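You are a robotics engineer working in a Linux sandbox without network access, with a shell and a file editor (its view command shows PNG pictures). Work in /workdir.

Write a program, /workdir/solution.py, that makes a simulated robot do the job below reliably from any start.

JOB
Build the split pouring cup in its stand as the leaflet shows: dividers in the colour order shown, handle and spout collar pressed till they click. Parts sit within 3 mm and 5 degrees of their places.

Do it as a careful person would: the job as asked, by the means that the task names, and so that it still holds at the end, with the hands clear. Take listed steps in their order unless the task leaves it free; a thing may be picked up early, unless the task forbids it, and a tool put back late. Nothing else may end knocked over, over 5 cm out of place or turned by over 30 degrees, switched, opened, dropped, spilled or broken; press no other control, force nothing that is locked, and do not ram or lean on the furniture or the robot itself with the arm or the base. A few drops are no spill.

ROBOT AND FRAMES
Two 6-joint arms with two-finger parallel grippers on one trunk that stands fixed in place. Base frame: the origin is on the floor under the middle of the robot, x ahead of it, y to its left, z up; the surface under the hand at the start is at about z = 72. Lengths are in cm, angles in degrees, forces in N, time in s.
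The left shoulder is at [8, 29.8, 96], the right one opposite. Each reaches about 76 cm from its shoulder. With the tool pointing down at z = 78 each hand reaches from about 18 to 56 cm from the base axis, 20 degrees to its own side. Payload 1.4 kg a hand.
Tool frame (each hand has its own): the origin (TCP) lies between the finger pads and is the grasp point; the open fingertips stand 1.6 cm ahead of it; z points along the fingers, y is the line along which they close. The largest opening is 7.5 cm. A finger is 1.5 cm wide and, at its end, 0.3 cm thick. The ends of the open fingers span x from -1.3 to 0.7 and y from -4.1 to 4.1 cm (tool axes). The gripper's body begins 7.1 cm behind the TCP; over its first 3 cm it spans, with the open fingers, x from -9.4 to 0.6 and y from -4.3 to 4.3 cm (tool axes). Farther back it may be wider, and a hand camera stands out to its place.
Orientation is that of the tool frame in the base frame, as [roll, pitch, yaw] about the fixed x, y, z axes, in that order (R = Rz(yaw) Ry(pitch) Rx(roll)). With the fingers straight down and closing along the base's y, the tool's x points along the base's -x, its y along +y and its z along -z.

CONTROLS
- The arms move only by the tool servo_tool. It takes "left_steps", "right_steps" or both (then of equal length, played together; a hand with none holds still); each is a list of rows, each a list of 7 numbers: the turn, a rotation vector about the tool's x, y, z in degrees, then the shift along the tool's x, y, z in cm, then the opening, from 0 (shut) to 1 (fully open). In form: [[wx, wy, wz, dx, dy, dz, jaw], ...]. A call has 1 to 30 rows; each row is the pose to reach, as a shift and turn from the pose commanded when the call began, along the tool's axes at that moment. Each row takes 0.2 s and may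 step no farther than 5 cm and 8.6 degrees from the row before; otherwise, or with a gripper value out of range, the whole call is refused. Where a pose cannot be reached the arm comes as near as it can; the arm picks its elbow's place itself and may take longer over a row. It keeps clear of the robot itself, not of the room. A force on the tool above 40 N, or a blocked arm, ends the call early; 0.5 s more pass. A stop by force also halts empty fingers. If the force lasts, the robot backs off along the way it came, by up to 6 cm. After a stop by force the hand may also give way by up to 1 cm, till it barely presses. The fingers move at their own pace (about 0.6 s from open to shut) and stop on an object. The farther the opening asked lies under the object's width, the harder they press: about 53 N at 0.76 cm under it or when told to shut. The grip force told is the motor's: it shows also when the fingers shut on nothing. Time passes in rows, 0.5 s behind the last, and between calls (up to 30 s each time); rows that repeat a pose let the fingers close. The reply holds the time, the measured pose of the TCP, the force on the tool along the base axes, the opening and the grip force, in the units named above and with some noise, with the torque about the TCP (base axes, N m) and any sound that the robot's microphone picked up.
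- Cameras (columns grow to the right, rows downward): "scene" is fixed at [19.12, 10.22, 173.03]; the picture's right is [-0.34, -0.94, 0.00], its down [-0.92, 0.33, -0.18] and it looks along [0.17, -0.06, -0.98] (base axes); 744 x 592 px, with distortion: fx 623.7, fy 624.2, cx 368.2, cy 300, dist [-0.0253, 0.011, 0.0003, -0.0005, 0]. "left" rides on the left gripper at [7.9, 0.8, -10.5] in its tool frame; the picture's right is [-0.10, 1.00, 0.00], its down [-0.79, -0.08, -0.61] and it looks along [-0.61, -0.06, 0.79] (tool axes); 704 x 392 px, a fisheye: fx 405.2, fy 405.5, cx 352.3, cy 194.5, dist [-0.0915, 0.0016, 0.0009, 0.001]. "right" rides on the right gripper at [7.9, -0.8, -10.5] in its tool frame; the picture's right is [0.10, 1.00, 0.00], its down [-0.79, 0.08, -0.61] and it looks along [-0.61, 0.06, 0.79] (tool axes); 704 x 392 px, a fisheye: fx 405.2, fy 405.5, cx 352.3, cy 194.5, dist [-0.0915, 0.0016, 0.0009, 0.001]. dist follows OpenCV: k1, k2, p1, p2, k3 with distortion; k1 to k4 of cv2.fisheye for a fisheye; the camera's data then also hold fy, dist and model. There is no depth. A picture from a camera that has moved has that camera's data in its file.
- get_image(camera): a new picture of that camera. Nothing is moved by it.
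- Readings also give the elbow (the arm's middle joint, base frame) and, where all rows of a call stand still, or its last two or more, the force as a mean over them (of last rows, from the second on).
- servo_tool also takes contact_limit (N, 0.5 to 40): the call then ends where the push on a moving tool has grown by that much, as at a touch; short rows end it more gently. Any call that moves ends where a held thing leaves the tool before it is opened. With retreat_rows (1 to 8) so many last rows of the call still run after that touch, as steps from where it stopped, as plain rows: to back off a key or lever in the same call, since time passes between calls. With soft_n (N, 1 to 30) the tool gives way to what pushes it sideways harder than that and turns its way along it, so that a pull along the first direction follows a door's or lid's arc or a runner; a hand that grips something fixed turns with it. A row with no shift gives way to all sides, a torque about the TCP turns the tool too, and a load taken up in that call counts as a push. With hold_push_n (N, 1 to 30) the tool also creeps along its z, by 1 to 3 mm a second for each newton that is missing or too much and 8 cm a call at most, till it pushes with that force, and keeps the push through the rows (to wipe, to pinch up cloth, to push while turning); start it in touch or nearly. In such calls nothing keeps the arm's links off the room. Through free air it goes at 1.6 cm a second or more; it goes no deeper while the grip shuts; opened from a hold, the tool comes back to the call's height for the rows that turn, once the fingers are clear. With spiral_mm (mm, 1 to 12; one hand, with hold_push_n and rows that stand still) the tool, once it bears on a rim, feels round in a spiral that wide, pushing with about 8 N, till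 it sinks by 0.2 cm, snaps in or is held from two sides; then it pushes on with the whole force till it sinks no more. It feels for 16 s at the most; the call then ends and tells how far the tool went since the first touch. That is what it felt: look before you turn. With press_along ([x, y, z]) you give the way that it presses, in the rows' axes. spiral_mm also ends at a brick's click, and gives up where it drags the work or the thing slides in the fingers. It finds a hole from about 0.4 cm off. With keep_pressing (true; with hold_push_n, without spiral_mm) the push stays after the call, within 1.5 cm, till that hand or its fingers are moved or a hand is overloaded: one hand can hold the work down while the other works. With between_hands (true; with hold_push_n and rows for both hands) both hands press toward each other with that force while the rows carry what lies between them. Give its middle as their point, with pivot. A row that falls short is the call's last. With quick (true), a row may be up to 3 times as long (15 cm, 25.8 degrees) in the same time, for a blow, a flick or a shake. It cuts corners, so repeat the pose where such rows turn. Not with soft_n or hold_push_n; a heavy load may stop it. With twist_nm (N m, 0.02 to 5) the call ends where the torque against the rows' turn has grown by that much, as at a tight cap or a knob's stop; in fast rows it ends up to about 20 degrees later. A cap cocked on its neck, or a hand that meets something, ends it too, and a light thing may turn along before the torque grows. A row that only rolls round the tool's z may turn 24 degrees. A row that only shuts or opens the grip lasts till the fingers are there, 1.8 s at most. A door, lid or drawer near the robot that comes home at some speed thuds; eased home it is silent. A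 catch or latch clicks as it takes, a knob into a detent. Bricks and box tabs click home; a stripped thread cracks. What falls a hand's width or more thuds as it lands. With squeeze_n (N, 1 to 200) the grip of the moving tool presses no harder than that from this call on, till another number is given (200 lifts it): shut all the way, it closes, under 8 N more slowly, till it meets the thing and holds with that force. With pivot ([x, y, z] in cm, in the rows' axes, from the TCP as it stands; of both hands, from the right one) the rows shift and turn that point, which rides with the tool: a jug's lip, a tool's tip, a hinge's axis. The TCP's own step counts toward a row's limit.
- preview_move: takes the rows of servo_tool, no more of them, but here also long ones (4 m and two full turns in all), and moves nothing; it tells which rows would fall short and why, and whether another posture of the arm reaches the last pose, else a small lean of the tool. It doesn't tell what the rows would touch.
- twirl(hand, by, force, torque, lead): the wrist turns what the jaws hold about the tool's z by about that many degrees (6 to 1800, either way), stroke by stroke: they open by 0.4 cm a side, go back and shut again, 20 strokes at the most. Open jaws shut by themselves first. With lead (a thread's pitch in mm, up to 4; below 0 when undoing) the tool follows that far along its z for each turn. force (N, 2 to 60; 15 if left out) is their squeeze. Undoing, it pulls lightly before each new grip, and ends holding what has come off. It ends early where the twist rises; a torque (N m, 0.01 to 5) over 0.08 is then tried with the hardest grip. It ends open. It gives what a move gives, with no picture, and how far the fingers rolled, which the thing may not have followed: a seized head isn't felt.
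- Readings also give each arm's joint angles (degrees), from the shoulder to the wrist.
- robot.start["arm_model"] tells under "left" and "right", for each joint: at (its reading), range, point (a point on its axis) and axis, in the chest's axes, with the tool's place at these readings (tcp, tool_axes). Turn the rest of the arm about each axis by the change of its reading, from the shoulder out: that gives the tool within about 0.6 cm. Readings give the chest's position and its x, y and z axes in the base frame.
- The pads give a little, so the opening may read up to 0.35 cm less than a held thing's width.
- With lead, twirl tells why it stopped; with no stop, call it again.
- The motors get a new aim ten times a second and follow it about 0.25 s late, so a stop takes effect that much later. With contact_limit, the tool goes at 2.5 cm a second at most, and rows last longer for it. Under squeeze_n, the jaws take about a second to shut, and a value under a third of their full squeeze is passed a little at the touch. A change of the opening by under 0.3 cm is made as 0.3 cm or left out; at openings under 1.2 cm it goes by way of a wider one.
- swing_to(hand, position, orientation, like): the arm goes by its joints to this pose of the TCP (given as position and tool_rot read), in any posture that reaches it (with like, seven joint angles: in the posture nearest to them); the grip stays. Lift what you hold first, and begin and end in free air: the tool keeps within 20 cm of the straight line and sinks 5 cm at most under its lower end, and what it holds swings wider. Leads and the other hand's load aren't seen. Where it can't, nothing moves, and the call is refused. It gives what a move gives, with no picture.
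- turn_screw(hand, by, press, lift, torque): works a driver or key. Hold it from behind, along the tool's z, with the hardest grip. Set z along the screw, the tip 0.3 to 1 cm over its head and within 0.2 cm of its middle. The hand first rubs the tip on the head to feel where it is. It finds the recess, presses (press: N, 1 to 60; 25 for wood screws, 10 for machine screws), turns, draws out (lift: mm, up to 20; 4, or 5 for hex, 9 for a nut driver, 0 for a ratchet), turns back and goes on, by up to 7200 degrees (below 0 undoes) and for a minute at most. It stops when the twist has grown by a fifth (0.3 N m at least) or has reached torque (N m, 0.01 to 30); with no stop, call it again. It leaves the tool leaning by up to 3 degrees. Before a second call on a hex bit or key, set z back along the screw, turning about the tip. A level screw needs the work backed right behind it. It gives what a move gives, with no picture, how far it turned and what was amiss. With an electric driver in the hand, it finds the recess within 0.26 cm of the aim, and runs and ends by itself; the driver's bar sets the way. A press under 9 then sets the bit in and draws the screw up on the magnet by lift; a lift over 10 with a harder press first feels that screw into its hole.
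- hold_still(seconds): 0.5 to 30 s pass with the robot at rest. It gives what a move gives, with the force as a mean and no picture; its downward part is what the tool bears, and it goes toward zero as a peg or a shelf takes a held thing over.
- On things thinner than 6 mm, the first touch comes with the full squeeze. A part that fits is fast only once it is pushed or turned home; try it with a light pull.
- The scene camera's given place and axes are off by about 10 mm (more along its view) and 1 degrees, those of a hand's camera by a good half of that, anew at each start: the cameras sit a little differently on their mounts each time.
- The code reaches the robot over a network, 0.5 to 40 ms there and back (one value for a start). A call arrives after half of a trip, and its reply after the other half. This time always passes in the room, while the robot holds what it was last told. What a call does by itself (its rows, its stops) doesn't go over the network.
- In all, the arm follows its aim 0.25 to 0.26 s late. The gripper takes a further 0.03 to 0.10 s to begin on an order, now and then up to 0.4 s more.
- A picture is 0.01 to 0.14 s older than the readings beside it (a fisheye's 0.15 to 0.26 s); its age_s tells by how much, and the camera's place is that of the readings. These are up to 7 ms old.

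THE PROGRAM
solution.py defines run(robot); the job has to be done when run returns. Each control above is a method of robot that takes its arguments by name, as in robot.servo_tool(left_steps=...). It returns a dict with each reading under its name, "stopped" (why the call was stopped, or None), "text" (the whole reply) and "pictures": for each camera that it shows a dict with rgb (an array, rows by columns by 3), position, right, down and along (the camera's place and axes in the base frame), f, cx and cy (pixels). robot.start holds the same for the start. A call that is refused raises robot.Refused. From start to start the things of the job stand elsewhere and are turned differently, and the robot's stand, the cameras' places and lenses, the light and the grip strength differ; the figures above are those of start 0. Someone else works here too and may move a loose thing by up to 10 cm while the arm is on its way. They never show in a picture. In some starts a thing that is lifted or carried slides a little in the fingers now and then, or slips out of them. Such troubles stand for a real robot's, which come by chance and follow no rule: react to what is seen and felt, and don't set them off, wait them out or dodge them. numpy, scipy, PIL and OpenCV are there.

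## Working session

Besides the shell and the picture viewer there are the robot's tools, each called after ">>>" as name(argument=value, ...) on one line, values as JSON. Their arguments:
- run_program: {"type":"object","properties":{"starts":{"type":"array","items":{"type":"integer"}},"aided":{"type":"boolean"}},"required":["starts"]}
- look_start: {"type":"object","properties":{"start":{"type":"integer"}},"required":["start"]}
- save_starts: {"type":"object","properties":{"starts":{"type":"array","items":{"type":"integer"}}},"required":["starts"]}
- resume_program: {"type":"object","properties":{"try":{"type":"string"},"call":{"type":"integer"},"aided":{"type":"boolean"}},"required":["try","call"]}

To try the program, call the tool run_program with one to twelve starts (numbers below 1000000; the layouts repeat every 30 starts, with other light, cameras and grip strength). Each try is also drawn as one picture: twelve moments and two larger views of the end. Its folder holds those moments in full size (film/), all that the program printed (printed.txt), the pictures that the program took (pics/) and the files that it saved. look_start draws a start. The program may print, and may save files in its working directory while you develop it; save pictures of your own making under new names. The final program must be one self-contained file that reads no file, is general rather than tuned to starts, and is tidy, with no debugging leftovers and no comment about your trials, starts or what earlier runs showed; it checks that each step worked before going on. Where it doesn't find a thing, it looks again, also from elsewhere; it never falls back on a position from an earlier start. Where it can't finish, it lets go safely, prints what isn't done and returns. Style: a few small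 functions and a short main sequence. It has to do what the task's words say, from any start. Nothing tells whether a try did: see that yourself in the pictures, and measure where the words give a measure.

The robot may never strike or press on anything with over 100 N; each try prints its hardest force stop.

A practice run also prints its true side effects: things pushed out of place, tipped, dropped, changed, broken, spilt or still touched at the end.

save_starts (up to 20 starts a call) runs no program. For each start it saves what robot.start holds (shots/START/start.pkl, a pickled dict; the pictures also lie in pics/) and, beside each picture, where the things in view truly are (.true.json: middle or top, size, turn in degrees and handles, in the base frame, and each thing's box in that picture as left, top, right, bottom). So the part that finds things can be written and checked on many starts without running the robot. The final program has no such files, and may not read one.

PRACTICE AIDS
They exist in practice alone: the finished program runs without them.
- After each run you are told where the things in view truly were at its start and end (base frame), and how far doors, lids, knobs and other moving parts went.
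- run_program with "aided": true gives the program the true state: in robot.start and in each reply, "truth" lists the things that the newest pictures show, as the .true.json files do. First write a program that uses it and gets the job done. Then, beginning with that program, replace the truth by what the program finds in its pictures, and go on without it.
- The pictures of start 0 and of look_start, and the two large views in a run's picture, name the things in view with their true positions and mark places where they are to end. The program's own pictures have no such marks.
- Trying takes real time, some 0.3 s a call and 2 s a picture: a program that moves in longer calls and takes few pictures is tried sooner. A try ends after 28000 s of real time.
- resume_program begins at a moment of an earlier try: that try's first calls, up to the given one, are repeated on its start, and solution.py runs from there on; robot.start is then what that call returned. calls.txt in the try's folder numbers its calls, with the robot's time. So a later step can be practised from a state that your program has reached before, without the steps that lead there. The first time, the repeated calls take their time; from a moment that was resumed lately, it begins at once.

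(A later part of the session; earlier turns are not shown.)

```bash
cd /workdir; cat runs/047_start138/log.txt | cut -c1-260; ls runs/047_start138/pics/*.png; python - <<'E'
import cv2,glob,numpy as np
fs=sorted(glob.glob('/workdir/runs/047_start138/pics/*_left.png')+glob.glob('/workdir/runs/047_start138/pics/*_right.png'))[2:14]
ims=[cv2.resize(cv2.imread(f),(634,353)) for f in fs]
for im,f in zip(ims,fs): cv2.putText(im,f[-13:],(3,15),0,.5,(0,255,255),1)
cv2.imwrite('/workdir/v/a.png',np.vstack([np.hstack(ims[i:i+3]) for i in range(0,12,3)]))
E
```

```text
holder 0 8 [[-101.0, -79.0], [-67.0, -112.0]] None
holder 1 8 [[-101.0, -79.0], [-67.0, -112.0], [325.0, 157.0], [320.0, 104.0]] 1
holder 2 8 [[-101.0, -79.0], [-67.0, -112.0], [325.0, 157.0], [320.0, 104.0]] 2
found holder [  37.73    1.77   72.1    -0.     -0.   -151.75]
holder 0 0.4 [0.57 0.81 0.   0.   0.  ] 0.0
holder 1 0.49 [1.54 1.63 0.94 0.85 0.77] 1.6150843740873002
leaflet 0 8 [[527.0, -50.0], [436.0, -78.0], [320.0, -49.0]] 1
leaflet 1 8 [[527.0, -50.0], [436.0, -78.0], [320.0, -49.0], [413.0, -132.0], [414.0, -176.0]] 2
found leaflet [  56.41  -13.15   72.36   -0.     -0.   -134.15]
collar 0 8 [[256.0, -0.0]] 1
collar 1 8 [[256.0, -0.0]] 2
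found collar [  55.46   27.03   71.41   -0.     -0.   -128.89]
body 0 8 [[330.0, 219.0], [244.0, 346.0]] 1
body 1 8 [[330.0, 219.0], [244.0, 346.0]] 1
body 2 8 [[330.0, 219.0], [244.0, 346.0]] 1
body 3 8 [[330.0, 219.0], [244.0, 346.0], [-186.0, -99.0], [-351.0, -399.0]] 1
body 4 8 [[330.0, 219.0], [244.0, 346.0], [-186.0, -99.0], [-351.0, -399.0], [-158.0, -182.0]] 1
body 5 8 [[330.0, 219.0], [244.0, 346.0], [-186.0, -99.0], [-351.0, -399.0], [-158.0, -182.0], [-132.0, -124.0]] 1
body 6 9 [[417.0, 271.0], [291.0, 431.0], [-194.0, -107.0], [-351.0, -399.0], [-169.0, -219.0], [-132.0, -124.0]] 1
body 7 9 [[417.0, 271.0], [291.0, 431.0], [-194.0, -107.0], [-351.0, -399.0], [-169.0, -219.0], [-132.0, -124.0]] 1
body 8 10 [[525.0, 368.0], [391.0, 539.0], [-279.0, -169.0], [-413.0, -487.0], [-186.0, -250.0], [-132.0, -124.0]] 1
body 9 11 [[612.0, 432.0], [452.0, 626.0], [-346.0, -209.0], [-458.0, -561.0], [-216.0, -285.0], [-132.0, -124.0]] 1
body 10 12 [[705.0, 499.0], [516.0, 719.0], [-346.0, -209.0], [-491.0, -619.0], [-235.0, -326.0], [-132.0, -124.0]] 1
body 11 12 [[705.0, 499.0], [516.0, 719.0], [-346.0, -209.0], [-491.0, -619.0], [-235.0, -326.0], [-132.0, -124.0], [-242.0, -272.0], [-200.0, -212.0]] 1
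body 12 13 [[786.0, 553.0], [573.0, 803.0], [-336.0, -191.0], [-527.0, -684.0], [-219.0, -311.0], [-132.0, -124.0], [-242.0, -272.0], [-200.0, -212.0]] 1
body 13 14 [[921.0, 651.0], [673.0, 936.0], [-369.0, -204.0], [-502.0, -658.0], [-284.0, -382.0], [-250.0, -243.0], [-326.0, -357.0], [-286.0, -281.0]] 1
body 14 15 [[1016.0, 743.0], [761.0, 1029.0], [-403.0, -217.0], [-561.0, -739.0], [-320.0, -417.0], [-250.0, -243.0], [-326.0, -357.0], [-286.0, -281.0]] 1
body 15 16 [[1109.0, 807.0], [828.0, 1121.0], [-403.0, -217.0], [-561.0, -739.0], [-331.0, -428.0], [-277.0, -261.0], [-373.0, -397.0], [-303.0, -299.0]] 1
body 16 17 [[1186.0, 859.0], [881.0, 1201.0], [-468.0, -255.0], [-602.0, -808.0], [-348.0, -460.0], [-277.0, -261.0], [-373.0, -397.0], [-303.0, -299.0]] 1
Not fitted: body, handle, collar, teal, blue, red, yellow, purple (the body is not to be found).
total 884 s, 40 calls
runs/047_start138/pics/000_left.png
runs/047_start138/pics/000_right.png
runs/047_start138/pics/000_scene.png
runs/047_start138/pics/008_left.png
runs/047_start138/pics/010_right.png
runs/047_start138/pics/013_left.png
runs/047_start138/pics/015_right.png
runs/047_start138/pics/018_left.png
runs/047_start138/pics/020_right.png
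runs/047_start138/pics/023_left.png
runs/047_start138/pics/027_left.png
runs/047_start138/pics/030_left.png
runs/047_start138/pics/033_left.png
runs/047_start138/pics/036_left.png
runs/047_start138/pics/040_left.png
runs/047_start138/pics/044_right.png
runs/047_start138/pics/048_left.png
runs/047_start138/pics/051_left.png
```

View /workdir/v/a.png

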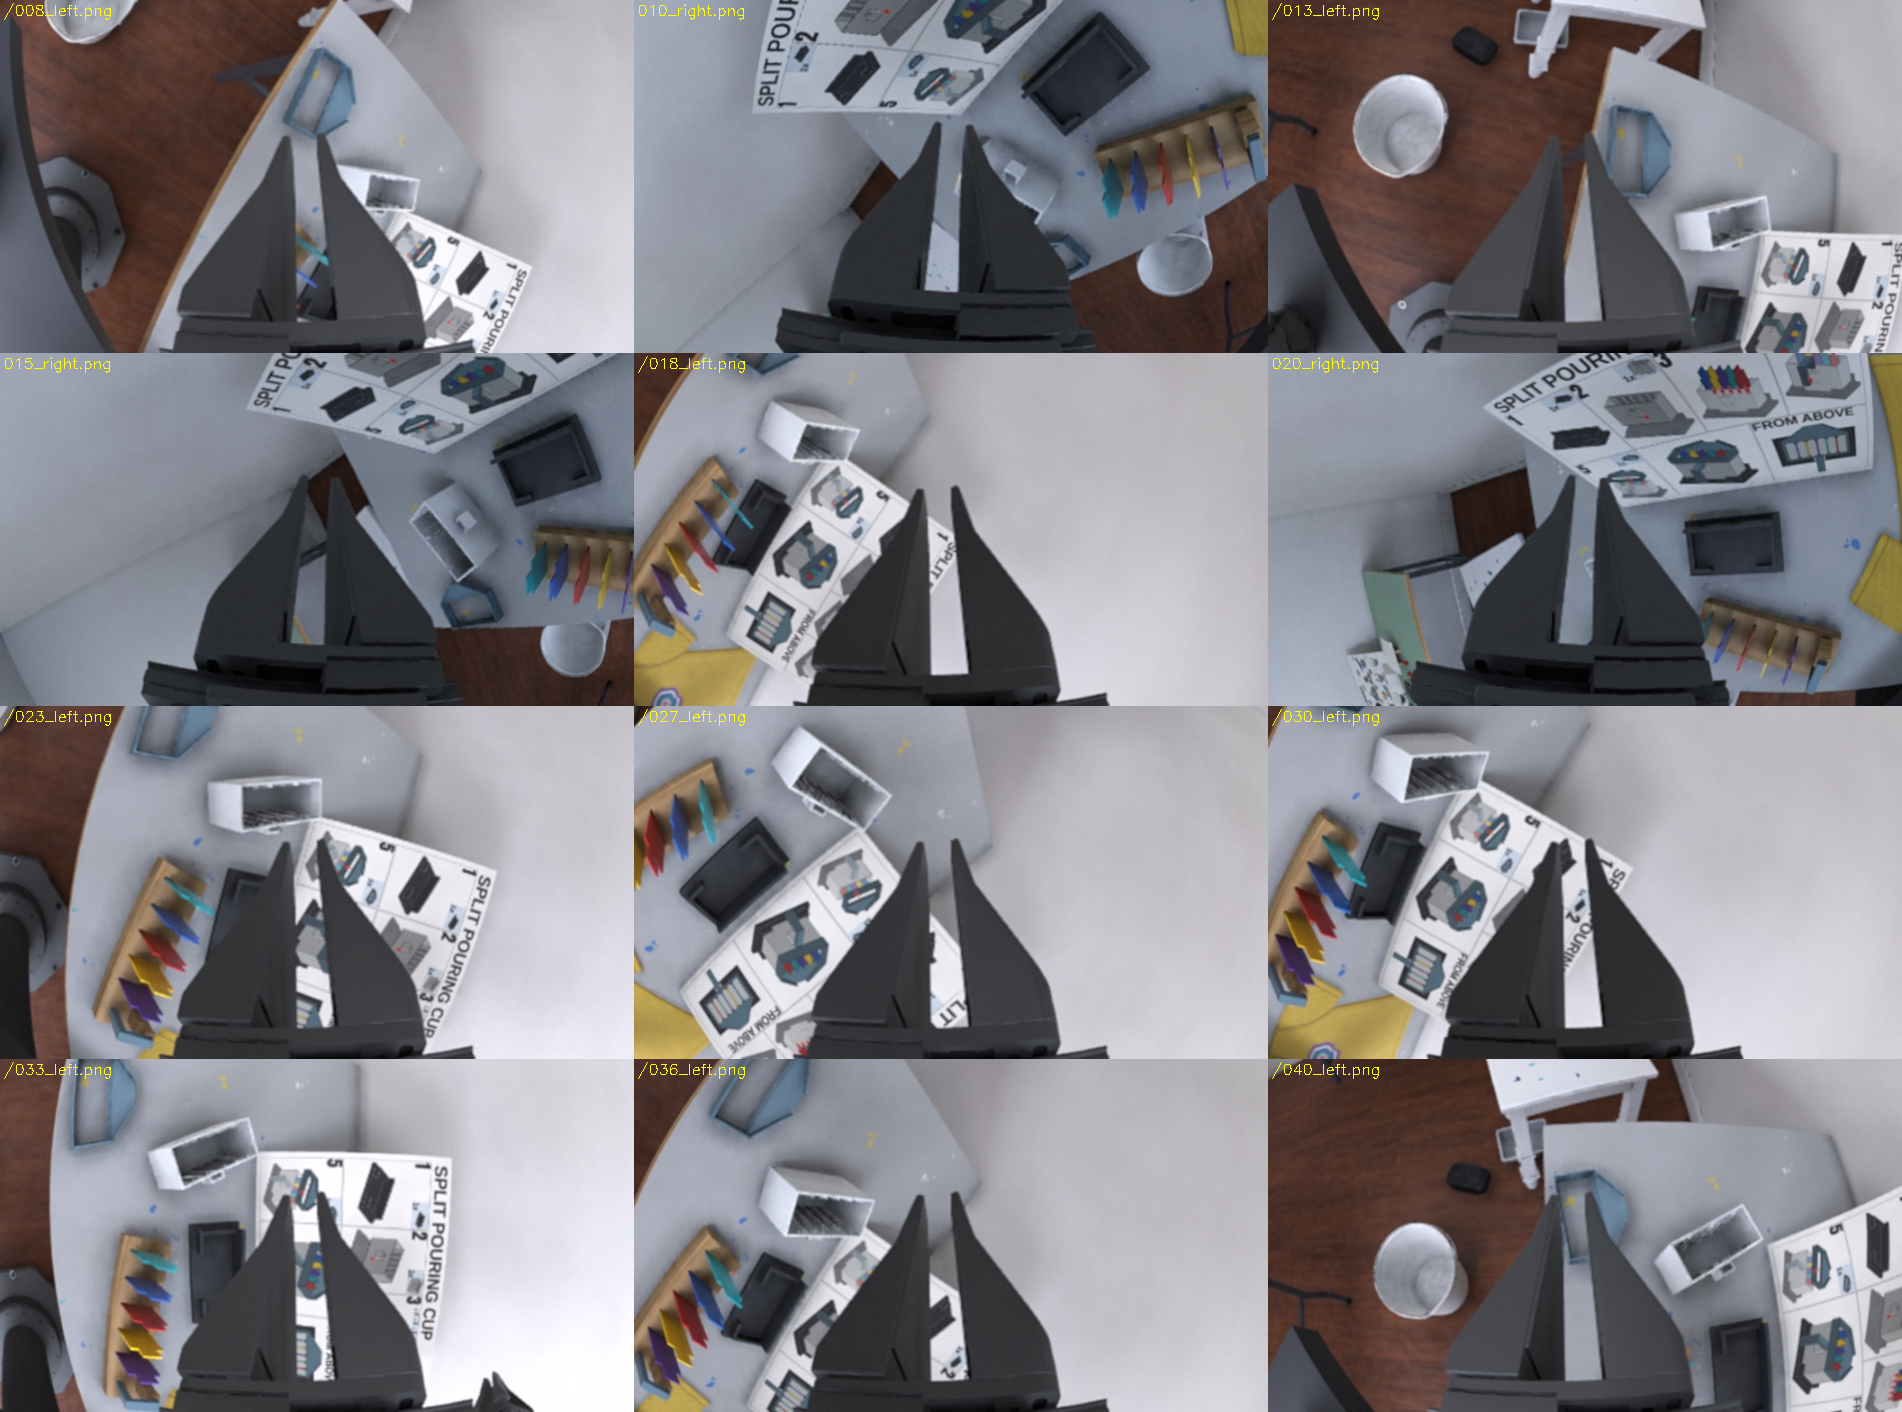

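```bash
cd /workdir; cat runs/047_start143/log.txt | cut -c1-200; awk '$1>=40' runs/047_start143/trace.txt | cut -c1-200; ls runs/047_start143 | grep ck
```

```text
holder 0 8 [[477.0, 174.0], [311.0, 232.0]] 1
holder 1 8 [[477.0, 174.0], [311.0, 232.0], [256.0, 476.0]] 2
found holder [  37.12   12.99   72.13   -0.     -0.   -126.35]
holder 0 0.61 [0.33 0.16 0.   0.   0.  ] 0.0
holder 1 0.47 [0.84 1.15 0.98 0.99 1.  ] 1.7808110317433261
leaflet 0 8 [[827.0, 96.0]] 1
leaflet 1 8 [[827.0, 96.0], [482.0, -9.0], [446.0, -9.0]] 2
found leaflet [  71.01    2.44   72.15   -0.     -0.   -134.81]
collar 0 8 [[266.0, 68.0]] 1
collar 1 8 [[266.0, 68.0]] 2
found collar [ 62.35  30.24  71.29   0.     0.   122.26]
body 0 8 [[309.0, 255.0]] 1
body 1 8 [[309.0, 255.0], [-277.0, -211.0]] 2
found body [ 80.63  25.99  71.     0.     0.   -40.5 ]
stand 0 8 [[986.0, 591.0]] 1
stand 1 8 [[986.0, 591.0]] 2
found stand [  56.77    5.89   72.35   -0.     -0.   -135.1 ]
leaflet 0 0.7 [0.79 0.66 0.35 0.34 0.35] 0.6927873956818438
leaflet 1 0.69 [1.66 1.54 1.23 1.21 1.28] 2.4363146076492193
== checkpoint body call 17 462 s
   f000 <19> l body 295 0.69 [ 0.95  0.48  1.13 -0.67 -0.17  0.07]
TROUBLE no grasp brings the body to its place
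== checkpoint trouble call 19 498 s
   f001 <23> l body 253 0.68 [ 0.21 -0.03  0.1  -0.41 -0.39  0.25]
TROUBLE no grasp brings the body to its place
== checkpoint trouble call 23 521 s
   f002 <26> l body 291 0.74 [-0.1  -0.16  0.09 -0.66 -0.01 -0.35]
TROUBLE no grasp brings the body to its place
== checkpoint trouble call 26 536 s
   f003 <29> l body 209 0.63 [ 0.28 -0.17  0.03 -0.28 -0.18  0.56]
TROUBLE no grasp brings the body to its place
== checkpoint trouble call 29 552 s
   f004 <32> l body 253 0.66 [-0.39 -0.04 -0.11  0.05 -0.39 -0.88]
plan body left [ -4.19  -0.19   8.38 -14.39 109.28  10.07] [ 67.5  40.   72.    0.    0.  -30. ]
   f005 <36> l body 107 0.82 [ 0.45 -0.04 -0.08  0.47  0.41 -0.28]
   f006 <54> l body 40 0.88 [ 0.59 -0.18 -1.18 -0.91  0.08 -0.82]
TROUBLE the left arm was held up
== checkpoint trouble call 56 600 s
   f007 <59> r stand 253 0.52 [-0.07  0.4  -0.42 -0.68  0.92 -0.56]
Not fitted: body, handle, collar, teal, blue, red, yellow, purple (the left arm was held up).
   f008 <63> l body 42 0.92 [-0.06 -0.03 -0.06  0.09  0.73 -0.43]
total 647 s, 73 calls
40 l 2 t 121.2 [74.88 29.37 79.73] [-176.3   67.1  156.6] w 7.5 jaw 7.50 g 0.0 F [4.7, 1.3, -0.5] 
41 l 3 t 122.3 [74.97 29.31 79.78] [-176.9   67.   155.6] w 7.5 jaw 7.50 g 0.1 F [-5.3, -0.3, 0.3] 
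42 l 4 t 123.6 [76.02 29.12 79.81] [-177.7   67.3  155.3] w 7.5 jaw 7.50 g 0.1 F [-6.3, 0.2, 1.7] 
43 l 2 t 124.5 [76.1  28.97 80.12] [-177.9   68.   154.8] w 7.5 jaw 7.50 g 0.1 F [-1.0, 0.1, 1.5] 
44 l 2 t 125.5 [76.08 29.01 79.93] [-177.8   67.6  155.1] w 7.5 jaw 7.50 g 0.1 F [-5.1, -1.3, 1.4] 
45 l 4 t 126.8 [77.01 28.63 79.64] [-178.1   67.6  154.7] w 7.5 jaw 7.50 g 0.0 F [-10.5, -0.1, 2.2] 
46 l 2 t 127.7 [76.94 28.63 79.7 ] [-177.9   67.8  154.9] w 7.5 jaw 7.50 g 0.1 F [3.9, 0.3, -1.5] 
47 l 2 t 128.6 [76.89 28.57 79.43] [-177.4   67.3  155.5] w 7.5 jaw 7.50 g 0.1 F [-6.0, 0.4, 2.7] 
48 l 4 t 130.0 [77.45 28.29 78.08] [-175.9   66.   156.8] w 7.5 jaw 7.50 g 0.1 F [3.4, 0.5, -0.7] 
49 l 4 t 131.3 [78.11 28.16 80.3 ] [-179.5   68.8  153.3] w 7.5 jaw 7.50 g 0.1 F [2.4, 1.1, -1.0] 
50 l 4 t 132.6 [77.98 28.27 79.5 ] [-178.5   67.9  154.4] w 7.5 jaw 7.50 g 0.0 F [1.5, 0.4, 0.6] 
51 l 2 t 133.5 [77.82 28.15 79.68] [-179.1   68.6  153.8] w 7.5 jaw 7.50 g 0.1 F [-7.4, 0.1, 0.6] 
52 l 3 t 136.5 [77.95 28.01 80.38] [-179.5   69.1  153.5] w 5.36 jaw 0.00 g 15.8 F [-3.2, 0.3, 0.4] 
53 l 6 t 138.3 [77.28 28.05 82.77] [-175.7   66.4  157.1] w 5.36 jaw 0.00 g 15.6 F [-1.1, 0.0, -3.0] 
55 l 3 t 139.7 [75.6  29.06 82.75] [-173.1   63.8  159.5] w 5.36 jaw 0.00 g 15.7 F [-1.9, -0.2, -4.4] 
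56 l 1 t 141.0 [75.62 29.09 83.12] [-172.8   63.4  159.8] w 5.36 jaw 0.00 g 16.3 F [-2.8, -1.4, 0.2] 
57 l 3 t 142.6 [75.3  28.98 83.41] [-171.1   61.4  161.2] w 5.36 jaw 0.00 g 15.9 F [4.1, 0.2, -2.7] 
58 r 19 t 147.4 [56.83  5.4  85.42] [-154.3   -4.7  -45. ] w 1.02 jaw 1.00 g 0.0 F [-5.6, -2.4, -0.7] 
60 l 4 t 150.5 [71.57 28.05 82.87] [-176.4   65.1  154.1] w 5.36 jaw 0.00 g 15.6 F [-0.2, -0.8, -2.4] 
61 l 1 t 151.2 [71.55 28.06 82.97] [-176.3   64.7  154.3] w 5.36 jaw 0.00 g 16.2 F [0.5, -0.3, -0.5] 
62 l 3 t 153.7 [72.17 28.28 83.96] [-177.5   66.1  153.2] w 5.36 jaw 0.00 g 15.4 F [-5.5, 0.3, -2.3] 
64 l 5 t 156.0 [72.3  28.07 80.78] [-178.2   67.6  152.1] w 5.36 jaw 0.00 g 15.8 F [4.5, 0.2, -0.5] 
65 l 2 t 157.0 [72.08 27.92 80.78] [-178.    67.5  152.5] w 5.36 jaw 0.00 g 15.7 F [5.2, 0.3, -3.1] 
66 l 2 t 157.9 [72.36 28.04 81.82] [-179.6   68.5  151. ] w 5.36 jaw 0.00 g 15.6 F [1.9, 1.0, -3.4] 
67 l 6 t 160.1 [72.66 28.03 80.36] [179.5  69.  150.1] w 5.36 jaw 0.00 g 16.4 F [-8.3, -0.7, 2.6] 
68 l 2 t 161.0 [72.65 27.98 80.46] [179.1  69.3 149.7] w 5.36 jaw 0.00 g 16.0 F [4.9, 0.4, -1.8] 
69 l 3 t 162.3 [72.66 27.91 80.42] [179.1  69.3 149.6] w 7.5 jaw 7.50 g 0.1 F [2.9, 0.3, 0.1] 
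70 l 5 t 163.8 [69.72 29.35 82.75] [175.9  70.9 146.5] w 7.5 jaw 7.50 g 0.0 F [4.4, 0.3, -2.3] 
71 l 27 t 169.8 [ 34.32  30.24 107.18] [-179.6   28.5  179.5] w 7.5 jaw 7.50 g 0.0 F [0.8, 0.0, -1.9] 
72 r 30 t 176.3 [ 37.96 -28.46 106.84] [-176.6   29.3 -167.5] w 1.02 jaw 1.00 g 0.1 F [3.3, -0.2, 1.8] 
73 r 5 t 177.9 [ 34.96 -29.34 107.2 ] [ 178.4   29.5 -180. ] w 1.02 jaw 1.00 g 0.1 F [1.1, 0.8, 1.3] 
ck17_body.pkl
ck19_trouble.pkl
ck23_trouble.pkl
ck26_trouble.pkl
ck29_trouble.pkl
ck56_trouble.pkl
```

View /workdir/runs/047_start143/film.png

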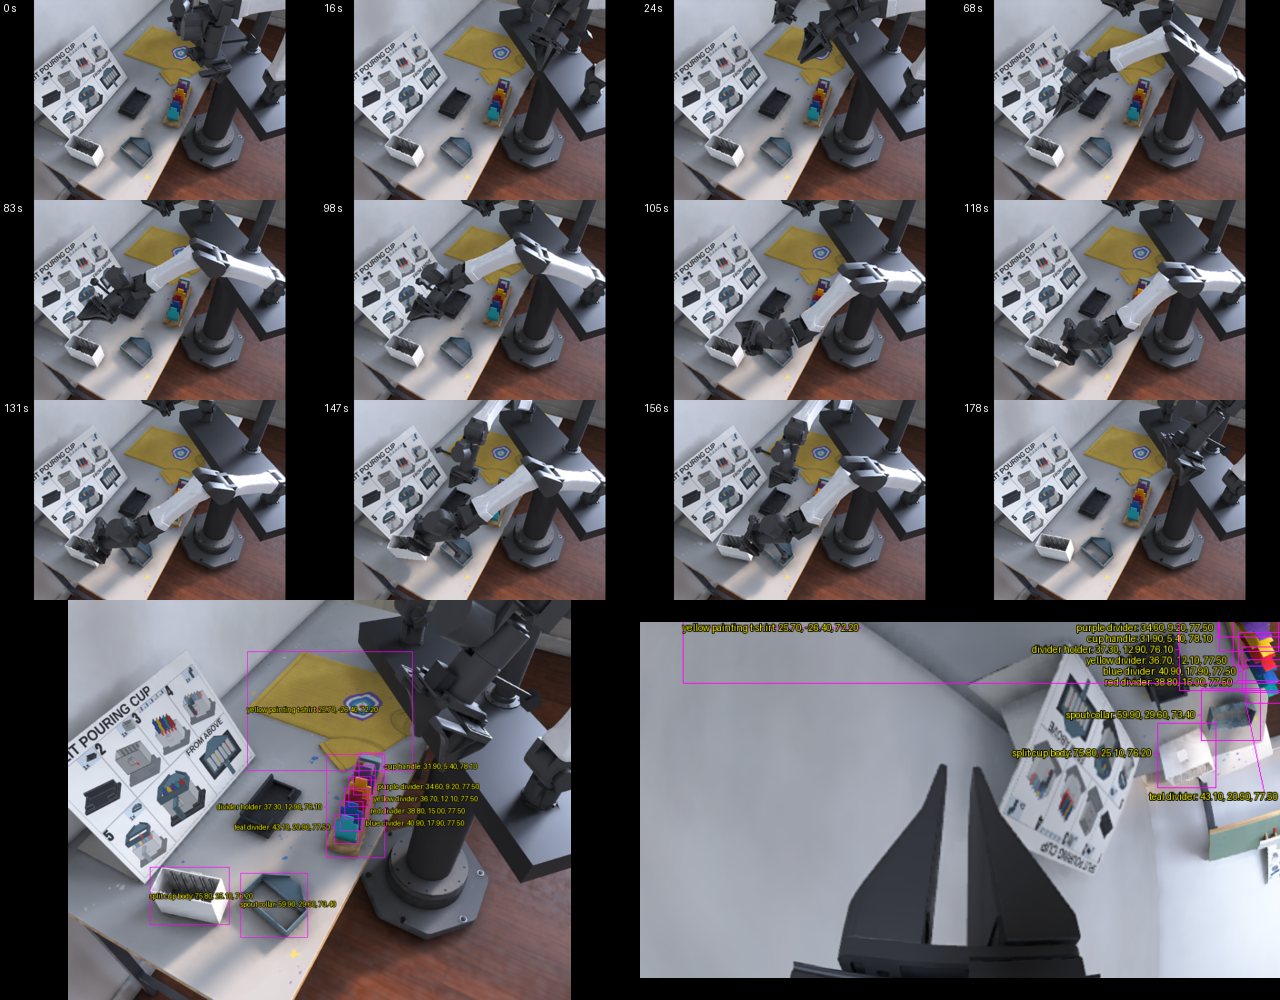

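```bash
cd /workdir; ls; wc -l src/*.py; cat dev/sim.py; cat dev/build.py
```

```text
dev
pics
runs
shots
solution.py
src
src_old
src_v2
src_v3
src_v4
src_v5
start0
v
  148 src/a_geometry.py
   97 src/b_models.py
  202 src/c_vision.py
  188 src/d_arm.py
  228 src/e_bench.py
  123 src/f_survey.py
  104 src/g_plan.py
  292 src/h_handle.py
 1382 total
exec(open('/workdir/dev/env.py').read())
import builtins,traceback
_LOGF=open('log.txt','w'); _TR=open('trace.txt','w')
def print(*a,**k):
    builtins.print(*a,**k,file=_LOGF,flush=True)
    if a and isinstance(a[0],str) and a[0].startswith(('TROUBLE','total','Not ')): builtins.print(*a,**k)
LOG=[]; VERB=[1]; NAMES={id(v):k for k,v in SHAPES.items()}; PICS=[]; QUIET=[0]
_locate=locate
def locate(shape,views,guess,cov,tries=4):
    f=_locate(shape,views,guess,cov,tries); n=NAMES.get(id(shape))
    if n and not QUIET[0]:
        for p,tc,bl in views:
            k=len(LOG); LOG.append(dict(name=n,data=p.data,T=tc@f.T,guess=tc@guess,cov=cov,own=[(s.solids,T) for s,T in p.blockers],bl=[(s.solids,T) for s,T in bl if s is not shape],score=f.score,nv=len(views)))
            old=p.blockers; p.blockers=old+list(bl); cv2.imwrite('f%03d_%s.jpg'%(k,n),overlay(p,[(shape,tc@f.T)],text='%d %.2f'%(f.support,f.score),m=25)); p.blockers=old
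        if VERB[0]: print('   f%03d <%d> %s %s %d %.2f'%(k,CALLS[0],p.arm.side[0],n,f.support,f.score),twist_of(inv(guess)@f.T))
    return f
_find=find
def find(b,n,*a,**k):
    QUIET[0]+=1
    try: r=_find(b,n,*a,**k); print('found',n,twist_of(b.place(n))); return r
    finally: QUIET[0]-=1
_init=Picture.__init__
def _pinit(self,data,arm): _init(self,data,arm); self.data={k:v for k,v in data.items()}
Picture.__init__=_pinit
CALLS=[0]; TRUTH={}
class Spy:
    def __init__(self,r): self.r=r; self.start=r.start
    def __getattr__(self,n):
        f=getattr(self.r,n)
        if not callable(f) or n=='Refused': return f
        def g(**kw):
            rep=f(**kw); CALLS[0]+=1
            for t in rep.get('truth') or []: TRUTH[t['name']]=t
            txt=rep.get('text','')
            if n=='servo_tool':
                sd='left' if 'left_steps' in kw else 'right'; rows=kw[sd+'_steps']
                builtins.print(CALLS[0],sd[0],len(rows),'t %.1f'%rep['t'],np.array(rep[sd+'_position']),np.array(rep[sd+'_tool_rot']),'w',rep[sd+'_width'],'jaw %.2f'%(rows[-1][6]*7.5),'g',rep[sd+'_grip_force'],'F',rep[sd+'_contact_force'],rep['stopped'] or '',file=_TR,flush=True)
            for l in txt.split('\n'):
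                if not l.startswith(('stops so far','t:','left_','right_','chest','truth','left joints','right joints')) and l.strip() and n!='get_image': print('   <%d>'%CALLS[0],l[:300])
            return rep
        return g
def save(b,tag):
    st=dict(seats=b.seats,calls=CALLS[0],hist=[(n,[(b.arms.index(a),r,s) for a,r,s in t]) for n,t in b.history],
        arms=[{k:v for k,v in a.__dict__.items() if k not in('robot','picture','grasp')}|{'pic':a.picture.data,'gr':getattr(a,'grasp',None) and a.grasp.__dict__} for a in b.arms],
        shapes={k:[(s.solids,T) for s,T in getattr(b,k)] for k in ('furniture','unseen')},
        extra={k:v for k,v in b.__dict__.items() if k not in('arms','seats','history','tracks','robot','furniture','unseen')})
    pickle.dump(st,open('ck%d_%s.pkl'%(CALLS[0],tag),'wb')); print('== checkpoint',tag,'call',CALLS[0],'%.0f s'%(time.time()-T0))
T0=time.time()
def restore(robot,f):
    st=pickle.load(open(f,'rb')); b=Bench.__new__(Bench); b.arms=[]; CALLS[0]=st['calls']
    for d in st['arms']:
        a=Arm.__new__(Arm); a.clicked=False; a.__dict__.update(d); a.robot=robot; a.grasp=Grasp.__new__(Grasp); a.grasp.__dict__.update(d.get('gr') or {'opening':1.4}); a.picture=Picture(d['pic'],a); a.picture.blockers=[(fingers(round(a.width,1)),inv(a.mount)),(PALM,inv(a.mount))]; b.arms.append(a)
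    for k,v in st['shapes'].items(): setattr(b,k,[(Shape(s,step=5 if np.ptp(s[0],axis=0).max()<100 else 400),T) for s,T in v])
    b.refound=None; b.__dict__.update(st['extra']); b.seats=st['seats']; b.history=[(n,[(b.arms[a],r,s) for a,r,s in t]) for n,t in st['hist']]; b.tracks={n:[] for n in b.seats}|{n:t for n,t in b.history if n in b.seats and not b.seats[n][0]}; b.ground=getattr(b,'ground',b.place('stand') if 'stand' in b.seats else None); return b
MOVES=[]
_follow=Arm.follow
def _f(self,path,free=True,extra=0.,**o):
    rec=dict(call=CALLS[0],side=self.side,free=free,goal=path[-1]-self.offsets,before=self.reading,cmd0=self.command,held=self.held,n=len(path),sag=self.sag,fr=self.friction)
    try: return _follow(self,path,free,extra,**o)
    finally: MOVES.append(rec|dict(cmd=self.command,after=self.reading))
Arm.follow=_f
def dump(): pickle.dump(LOG[-150:],open('log.pkl','wb')); pickle.dump(MOVES,open('moves.pkl','wb'))
_install=install
def install(b,name,*a):
    save(b,name); return _install(b,name,*a)
_run=run
def run(robot):
    try: _run(Spy(robot))
    finally: dump(); print('total %.0f s, %d calls'%(time.time()-T0,CALLS[0]))
_assemble=assemble
def assemble(b,arm,*a):
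    save(b,arm.held+'_picked'); return _assemble(b,arm,*a)
def resume(f,body):
    def run(robot):
        try: body(restore(Spy(robot),'/workdir/runs/'+f))
        finally: dump(); print('total %.0f s, %d calls'%(time.time()-T0,CALLS[0]))
    return run

_recover=recover
def recover(b,*a):
    save(b,'trouble'); return _recover(b,*a)
import glob,re
HEAD='''"""Builds the split pouring cup in its stand.

The hand cameras find the things by fitting their edges, which also calibrates the arms, and read the order of the
dividers from the leaflet. One hand then brings each part, while the other one watches it line up with its seat.
"""
'''
parts=[open(f).read() for f in sorted(glob.glob('/workdir/src/*.py'))]
s=HEAD+'\n\n'.join(parts)
s=''.join(l for l in s.splitlines(True) if not (l.strip().startswith('print(') and 'Not fitted' not in l))
s=s.replace("        except Trouble as trouble:\n            recover(","        except Trouble:\n            recover(")
open('/workdir/dev/final.py','w').write(s); compile(s,'final','exec'); print(len(s.splitlines()),'lines; longest',max(map(len,s.splitlines())))
```

```bash
cd /workdir; cat src/a_*.py src/b_*.py
```

```text
import contextlib
import functools
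import itertools

import cv2
import numpy as np
from numpy.linalg import inv, norm
from scipy.optimize import least_squares
from scipy.sparse.csgraph import dijkstra
from scipy.spatial import ConvexHull
from scipy.spatial.transform import Rotation


# ---------------------------------------------------------------- geometry
# Poses are 4x4 matrices. A twist is a shift (cm) and a rotation vector (degrees).

SKEW = np.cross(np.eye(3), np.eye(3)[:, None]).reshape(3, 9)


def frame(position, axes):
    T = np.zeros(np.broadcast_shapes(np.shape(position)[:-1], axes.shape[:-2]) + (4, 4))
    T[..., :3, :3], T[..., :3, 3], T[..., 3, 3] = axes, position, 1
    return T


def pose(position=(0, 0, 0), rotation=(0, 0, 0)):
    vector = np.radians(rotation)
    cross = (vector @ SKEW).reshape(vector.shape[:-1] + (3, 3))
    angle = norm(vector, axis=-1)[..., None, None] + 1e-12
    return frame(position, np.eye(3) + np.sin(angle) / angle * cross + (1 - np.cos(angle)) / angle ** 2 * cross @ cross)


def turned(axis, angle):
    return pose(rotation=np.multiply.outer(angle, np.eye(3)[axis]))


def raised(height):
    return pose(np.multiply.outer(height, (0, 0, 1)))


def moved(twist):
    return pose(twist[..., :3], twist[..., 3:])


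def twist_of(T):
    return np.concatenate([T[..., :3, 3], Rotation.from_matrix(T[..., :3, :3]).as_rotvec(degrees=True)], -1)


def apply(T, points):
    shift = T[:3, 3] if T.ndim == 2 else T[..., None, :3, 3]
    return np.asarray(points, T.dtype) @ T[..., :3, :3].swapaxes(-1, -2) + shift


def yaw_of(T):
    return np.degrees(np.arctan2(T[..., 1, 0] - T[..., 0, 1], T[..., 0, 0] + T[..., 1, 1]))


def upright(T, pivot):
    """The pose T, set level about a point given in its own frame."""
    return pose(apply(T, pivot), (0, 0, yaw_of(T))) @ pose(-pivot)


def between(a, b, shares):
    """Poses along the straight way from a to b."""
    way = np.multiply.outer(shares, twist_of(inv(a) @ b))
    return a @ moved(way)


def unit(v):
    return v / (norm(v, axis=-1, keepdims=True) + 1e-12)


def spread(shift, angle):
    """Covariance of a twist with these standard deviations."""
    return np.diag(np.r_[np.ones(3) * shift, np.ones(3) * angle] ** 2)


def carried(cov, T):
    """Covariance of a twist, given in the frame that T maps from, in the frame it maps to."""
    A = np.kron(np.eye(2), T[:3, :3])
    A[:3, 3:] = np.radians(np.cross(T[:3, 3], T[:3, :3].T).T)
    return A @ cov @ A.T


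def box(x0, x1, y0, y1, z0, z1):
    return np.array(list(itertools.product((x0, x1), (y0, y1), (z0, z1))), float)


def mirrored(axis, *solids):
    return [s * np.where(np.arange(3) == axis, k, 1) for s in solids for k in (1, -1)]


class Shape:
    """A union of convex solids, with points along its edges."""

    def __init__(self, solids, tint=None, step=0.35):
        self.solids, self.tint = solids, tint
        planes, points, ways = [], [], []
        for corners in solids:
            hull = ConvexHull(corners)
            faces = hull.equations
            planes.append(faces[np.unique(faces.round(4) + 0, axis=0, return_index=True)[1]])
            for (i, k), j in np.ndenumerate(hull.neighbors):
                if j > i and faces[i, :3] @ faces[j, :3] < 0.985:
                    a, b = corners[np.delete(hull.simplices[i], k)]
                    n = max(1, round(norm(b - a) / step))
                    points += [a + (b - a) * (t + 0.5) / n for t in range(n)]
                    ways += [unit(b - a)] * n
        most = max(map(len, planes))
        self.planes = np.array([np.resize(p, (most, 4)) for p in planes], np.float32)
        points, ways = np.array(points), np.array(ways)
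        u = unit(np.cross(ways, [0.31, 0.57, 0.76]))
        ring = [np.cos(a) * u + np.sin(a) * np.cross(ways, u) for a in np.arange(24) * np.pi / 12]
        inside = sum(self.distance(points + 0.03 * r) < 1e-5 for r in ring)
        real = (inside != 12) & (inside < 22)
        self.points, self.ways = points[real], ways[real]
        self.corners = np.unique(np.vstack(solids), axis=0)
        self.probes = np.vstack([self.corners, self.points[::max(1, round(1.2 / step))]])
        self.centre = (self.corners.min(0) + self.corners.max(0)) / 2
        self.radius = norm(self.corners - self.centre, axis=1).max()

    def heights(self, points):
        flat = self.planes.reshape(-1, 4)
        values = flat[:, :3] @ np.float32(points).reshape(-1, 3).T + flat[:, 3:]
        return values.reshape(*self.planes.shape[:2], -1)

    def distance(self, points):
        """Lower bound of each point's distance from the shape; negative inside."""
        return self.heights(points).max(1).min(0)

    def hides(self, points, eye, grow=-0.01):
        a, b = self.heights(points) - grow, self.heights(eye) - grow
        crossing = a / (a - b + 1e-9)
        enter = np.where(a > b, crossing, 0).max(1)
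        leave = np.where(a <= b, crossing, 1).min(1)
        return (np.maximum(enter, 0) < np.minimum(leave, 1)).any(0)


def clearance(parts, obstacles, most=5.0):
    """The least distance, up to a bound, of parts from obstacles. Both are (shape, pose); a part has many poses."""
    least = np.full(len(parts[0][1]), most)
    for (shape, places), (other, place) in itertools.product(parts, obstacles):
        relative = np.float32(inv(place) @ places)
        near = np.flatnonzero((other.distance(apply(relative, [shape.centre])) < shape.radius + most) & (least > 0))
        if len(near):
            for a, b, T in ((shape, other, relative[near]), (other, shape, inv(relative[near]))):
                least[near] = np.minimum(least[near], b.distance(apply(T, a.probes)).reshape(len(near), -1).min(1))
    return least
# ---------------------------------------------------------------- shapes (cm)

GREY = (0.0, 0.0)
FINGER = ((1.6, -0.29, 0.34), (0.5, -1.64, 0.52), (-1.2, -3.2, 0.87), (-2.8, -4.63, 1.57),
          (-4.0, -6.16, 2.08), (-4.91, -8.45, 2.43), (-6.2, -9.4, 2.43))  # z, back, thickness


@functools.lru_cache(None)
def fingers(width):
    cuts = [[(x, y + width / 2, z) for x in (0.67, back) for y in (0.075 - 0.059 * z, thick)]
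            for z, back, thick in FINGER]
    return Shape(mirrored(1, *(np.array(a + b) for a, b in zip(cuts, cuts[1:]))), GREY, 0.25)


PALM = Shape([box(-9.4, 0.5, -4.6, 4.6, -10, -5.2)], step=9)
HAND = Shape([box(-9.4, 0.7, -4.7, 4.7, -10.5, -5.6), box(-7.8, -1, -3.4, 3.4, -21, -10.5),
              box(0.7, 7.5, -1.3, 1.3, -12.2, -10.3), box(6.8, 9.8, -2, 2, -12.6, -9.5)], step=2)
FOREARM_SHAPE = Shape([box(-4, 4, -4, 4, 8, 29)], step=4)
WRIST_SHAPE = Shape([box(-8.5, 3.5, -3.5, 3.5, -3, 11)], step=4)


def prism(corners, z0, z1):
    return np.array([(x, y, z) for x, y in corners for z in (z0, z1)], float)


def make_body():
    walls = (mirrored(0, box(5.75, 6, -2.7, 2.7, 0.17, 8.5)) + mirrored(1, box(-5.75, 5.75, 2.45, 2.7, 0.17, 8.5))
             + [box(-5.75, 5.75, -2.45, 2.45, 0.17, 0.42)])
    socket = mirrored(0, box(0.88, 1.13, -3.96, -2.7, 4, 6.58)) + [box(-0.88, 0.88, -3.96, -3.71, 4, 6.58)]
    return Shape(walls + socket, GREY)


def make_collar():
    ring = ([box(-6.25, 6.25, -2.95, -2.73, 0, 2.31), box(-6.25, 6.25, 2.73, 2.95, 0, 1.06)]
            + mirrored(0, box(6.02, 6.25, -2.73, 2.95, 0, 2.31), box(5.74, 6.02, -2.73, 2.73, 0.8, 1.06))
            + mirrored(1, box(-5.74, 5.74, 2.44, 2.73, 0.8, 1.06)))
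    wing = np.vstack([prism([(6.25, 2.95), (6.1, 2.77)], 0.8, 2.31), prism([(1.69, 6.1), (1.3, 6.1)], 1.78, 2.79)])
    tray = np.vstack([prism([(6.02, 2.95), (-6.02, 2.95)], 0.8, 1.06), prism([(1.3, 6.1), (-1.3, 6.1)], 1.78, 2.06)])
    return Shape(ring + mirrored(0, wing) + [tray], SLATE)


def bevelled(bevel, *bounds):
    return np.vstack([box(*(bounds + bevel * np.repeat(1 - axis, 2) * np.tile((1, -1), 3))) for axis in np.eye(3)])


def make_handle():
    peg = np.vstack([box(-0.8, 0.8, -0.4, 0.4, 0.3, 2.4), box(-0.62, 0.62, -0.22, 0.22, 0, 0)])
    return Shape([peg, bevelled(0.14, -0.8, 0.8, -4.6, 0.4, 2.4, 3.38),
                  bevelled(0.18, -0.8, 0.8, -4.6, -3.4, -2.6, 2.5)], SLATE, 0.3)


def make_divider(tint):
    plate = np.vstack([box(-0.15, 0.15, -2.35, 2.35, 0.4, 7.9), box(-0.05, 0.05, -1.95, 1.95, 0, 0)])
    return Shape([plate, box(-0.15, 0.15, -1.3, 1.3, 7.9, 9.9)], tint)


SLATE, WOOD = (-0.19, 0.1), (0.19, -0.27)
TINTS = {'teal': (-1.15, 0.04), 'blue': (-0.7, 0.6), 'red': (1.15, -0.18), 'yellow': (0.2, -1.3), 'purple': (0.34, 0.68)}
SHAPES = {
    'body': make_body(),
    'collar': make_collar(),
    'stand': Shape([box(-7.6, 7.6, -4.26, 4.26, 0, 0.85), box(-6.7, 6.7, 2.83, 3.42, 0.85, 3.9)] + mirrored(
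        0, box(6.18, 6.7, -3.38, 2.83, 0.85, 2.3), box(3.54, 6.18, -3.38, -2.84, 0.85, 2.3)), GREY),
    'holder': Shape([box(-11.8, 11.8, -3.6, 3.6, 0, 2.56), box(8.12, 10.48, 1.28, 2.92, 2.56, 8.2)], WOOD),
    'handle': make_handle(),
    'leaflet': Shape([np.array([(x, y, z) for x in (-21, 21) for y, z in ((0, 0), (14, 26.5), (19, 0))])], GREY, 1),
    **{colour: make_divider(tint) for colour, tint in TINTS.items()},
}

SHEET = turned(0, 62)  # the leaflet's face, and on it the outlines of its bolder drawings
PRINT = Shape([apply(SHEET, prism(outline, -0.05, 0)) for outline in (
    [(-19.4, 18.3), (-17.1, 21.3), (-11, 19.5), (-10.5, 17.9), (-12.6, 15.9)],
    [(-8.4, 22.2), (-6.5, 23.2), (-1.5, 21.8), (-1.6, 17.5), (-8.3, 17.5)],
    [(-9.5, 16.3), (-8.3, 17.5), (-1.6, 17.5), (-0.4, 16.8), (-2.5, 14.2)],
    [(-7, 10.6), (-4, 12.2), (-1, 12.4), (2.1, 9.8), (2, 4.8), (-6.8, 5.2)],
    [(-8.4, 3.9), (-6.8, 5.2), (2, 4.8), (3.4, 4.3), (0.6, 1.2)],
    [(7, 3.8), (7, 10.1), (18.2, 10.1), (18.2, 3.8)],
    [(12.1, 1.1), (13.2, 1.1), (13.2, 3.8), (12.1, 3.8)],
    [(-19.3, 27.3), (7.4, 27.3), (7.4, 29.1), (-19.3, 29.1)])], GREY, 0.8)
SWATCHES = apply(SHEET, [[(3.35 + 0.85 * k, 21.5 - 0.2 * k + up, 0) for up in (-0.6, 0, 0.6)]
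                         + [(1.12 * k - 4.5, 10.5 - 0.34 * k + up, 0) for up in (-0.2, 0.2)] for k in range(5)])

TABLE = 72.0
FURNITURE = [(Shape([box(0, 130, -70, 90, -5, 0)], step=200), raised(TABLE)),
             (Shape([box(-17, 16.5, -45, 45, 81.5, 88.5)], step=5), np.eye(4))]  # the table and the robot's chest
GROUND = (-38, -23.5), (15, 11)  # the bare table top, in the frame of the stand
SLOTS = [pose((x, 0, 0.6)) for x in (-9.8, -6.2, -2.6, 1.0, 4.6)]  # in the holder
TAB = np.array([(0, y, z) for y in (-0.7, 0, 0.7) for z in (8.6, 9.4)])  # points on a divider's top
POST = pose((9.3, 2.1, 5.65))
HALF_SPACE = Shape([box(-150, 150, 0, 50, -80, 80)], step=400)
UNSEEN = [(Shape([box(17, 130, -70, 90, 0, 27)], step=200), raised(TABLE))] + [
    (HALF_SPACE, turned(2, heading - 90) @ pose((0, 61, 100))) for heading in (-45, 0, 45)]  # until looked at
PATCH = Shape([box(x - 1, x + 1, y - 1, y + 1, 0, 6) for x in (-11, 0, 11) for y in (-11, 0, 11)], step=2)
LEVELS = {'stand': TABLE + 0.3, 'holder': TABLE, 'body': TABLE, 'collar': TABLE, 'leaflet': TABLE}
BODY_SEAT, HANDLE_SEAT, COLLAR_SEAT = raised(0.85), pose((0, -3.2, 4.18)), raised(7.7)
ENTRIES = {'body': 1.45, 'handle': 2.4, 'collar': 0.8, **dict.fromkeys(TINTS, 8.08)}  # how far a part goes in
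GROOVES = [pose((1.9 * k, 0, 0.42)) for k in range(-2, 3)]
```

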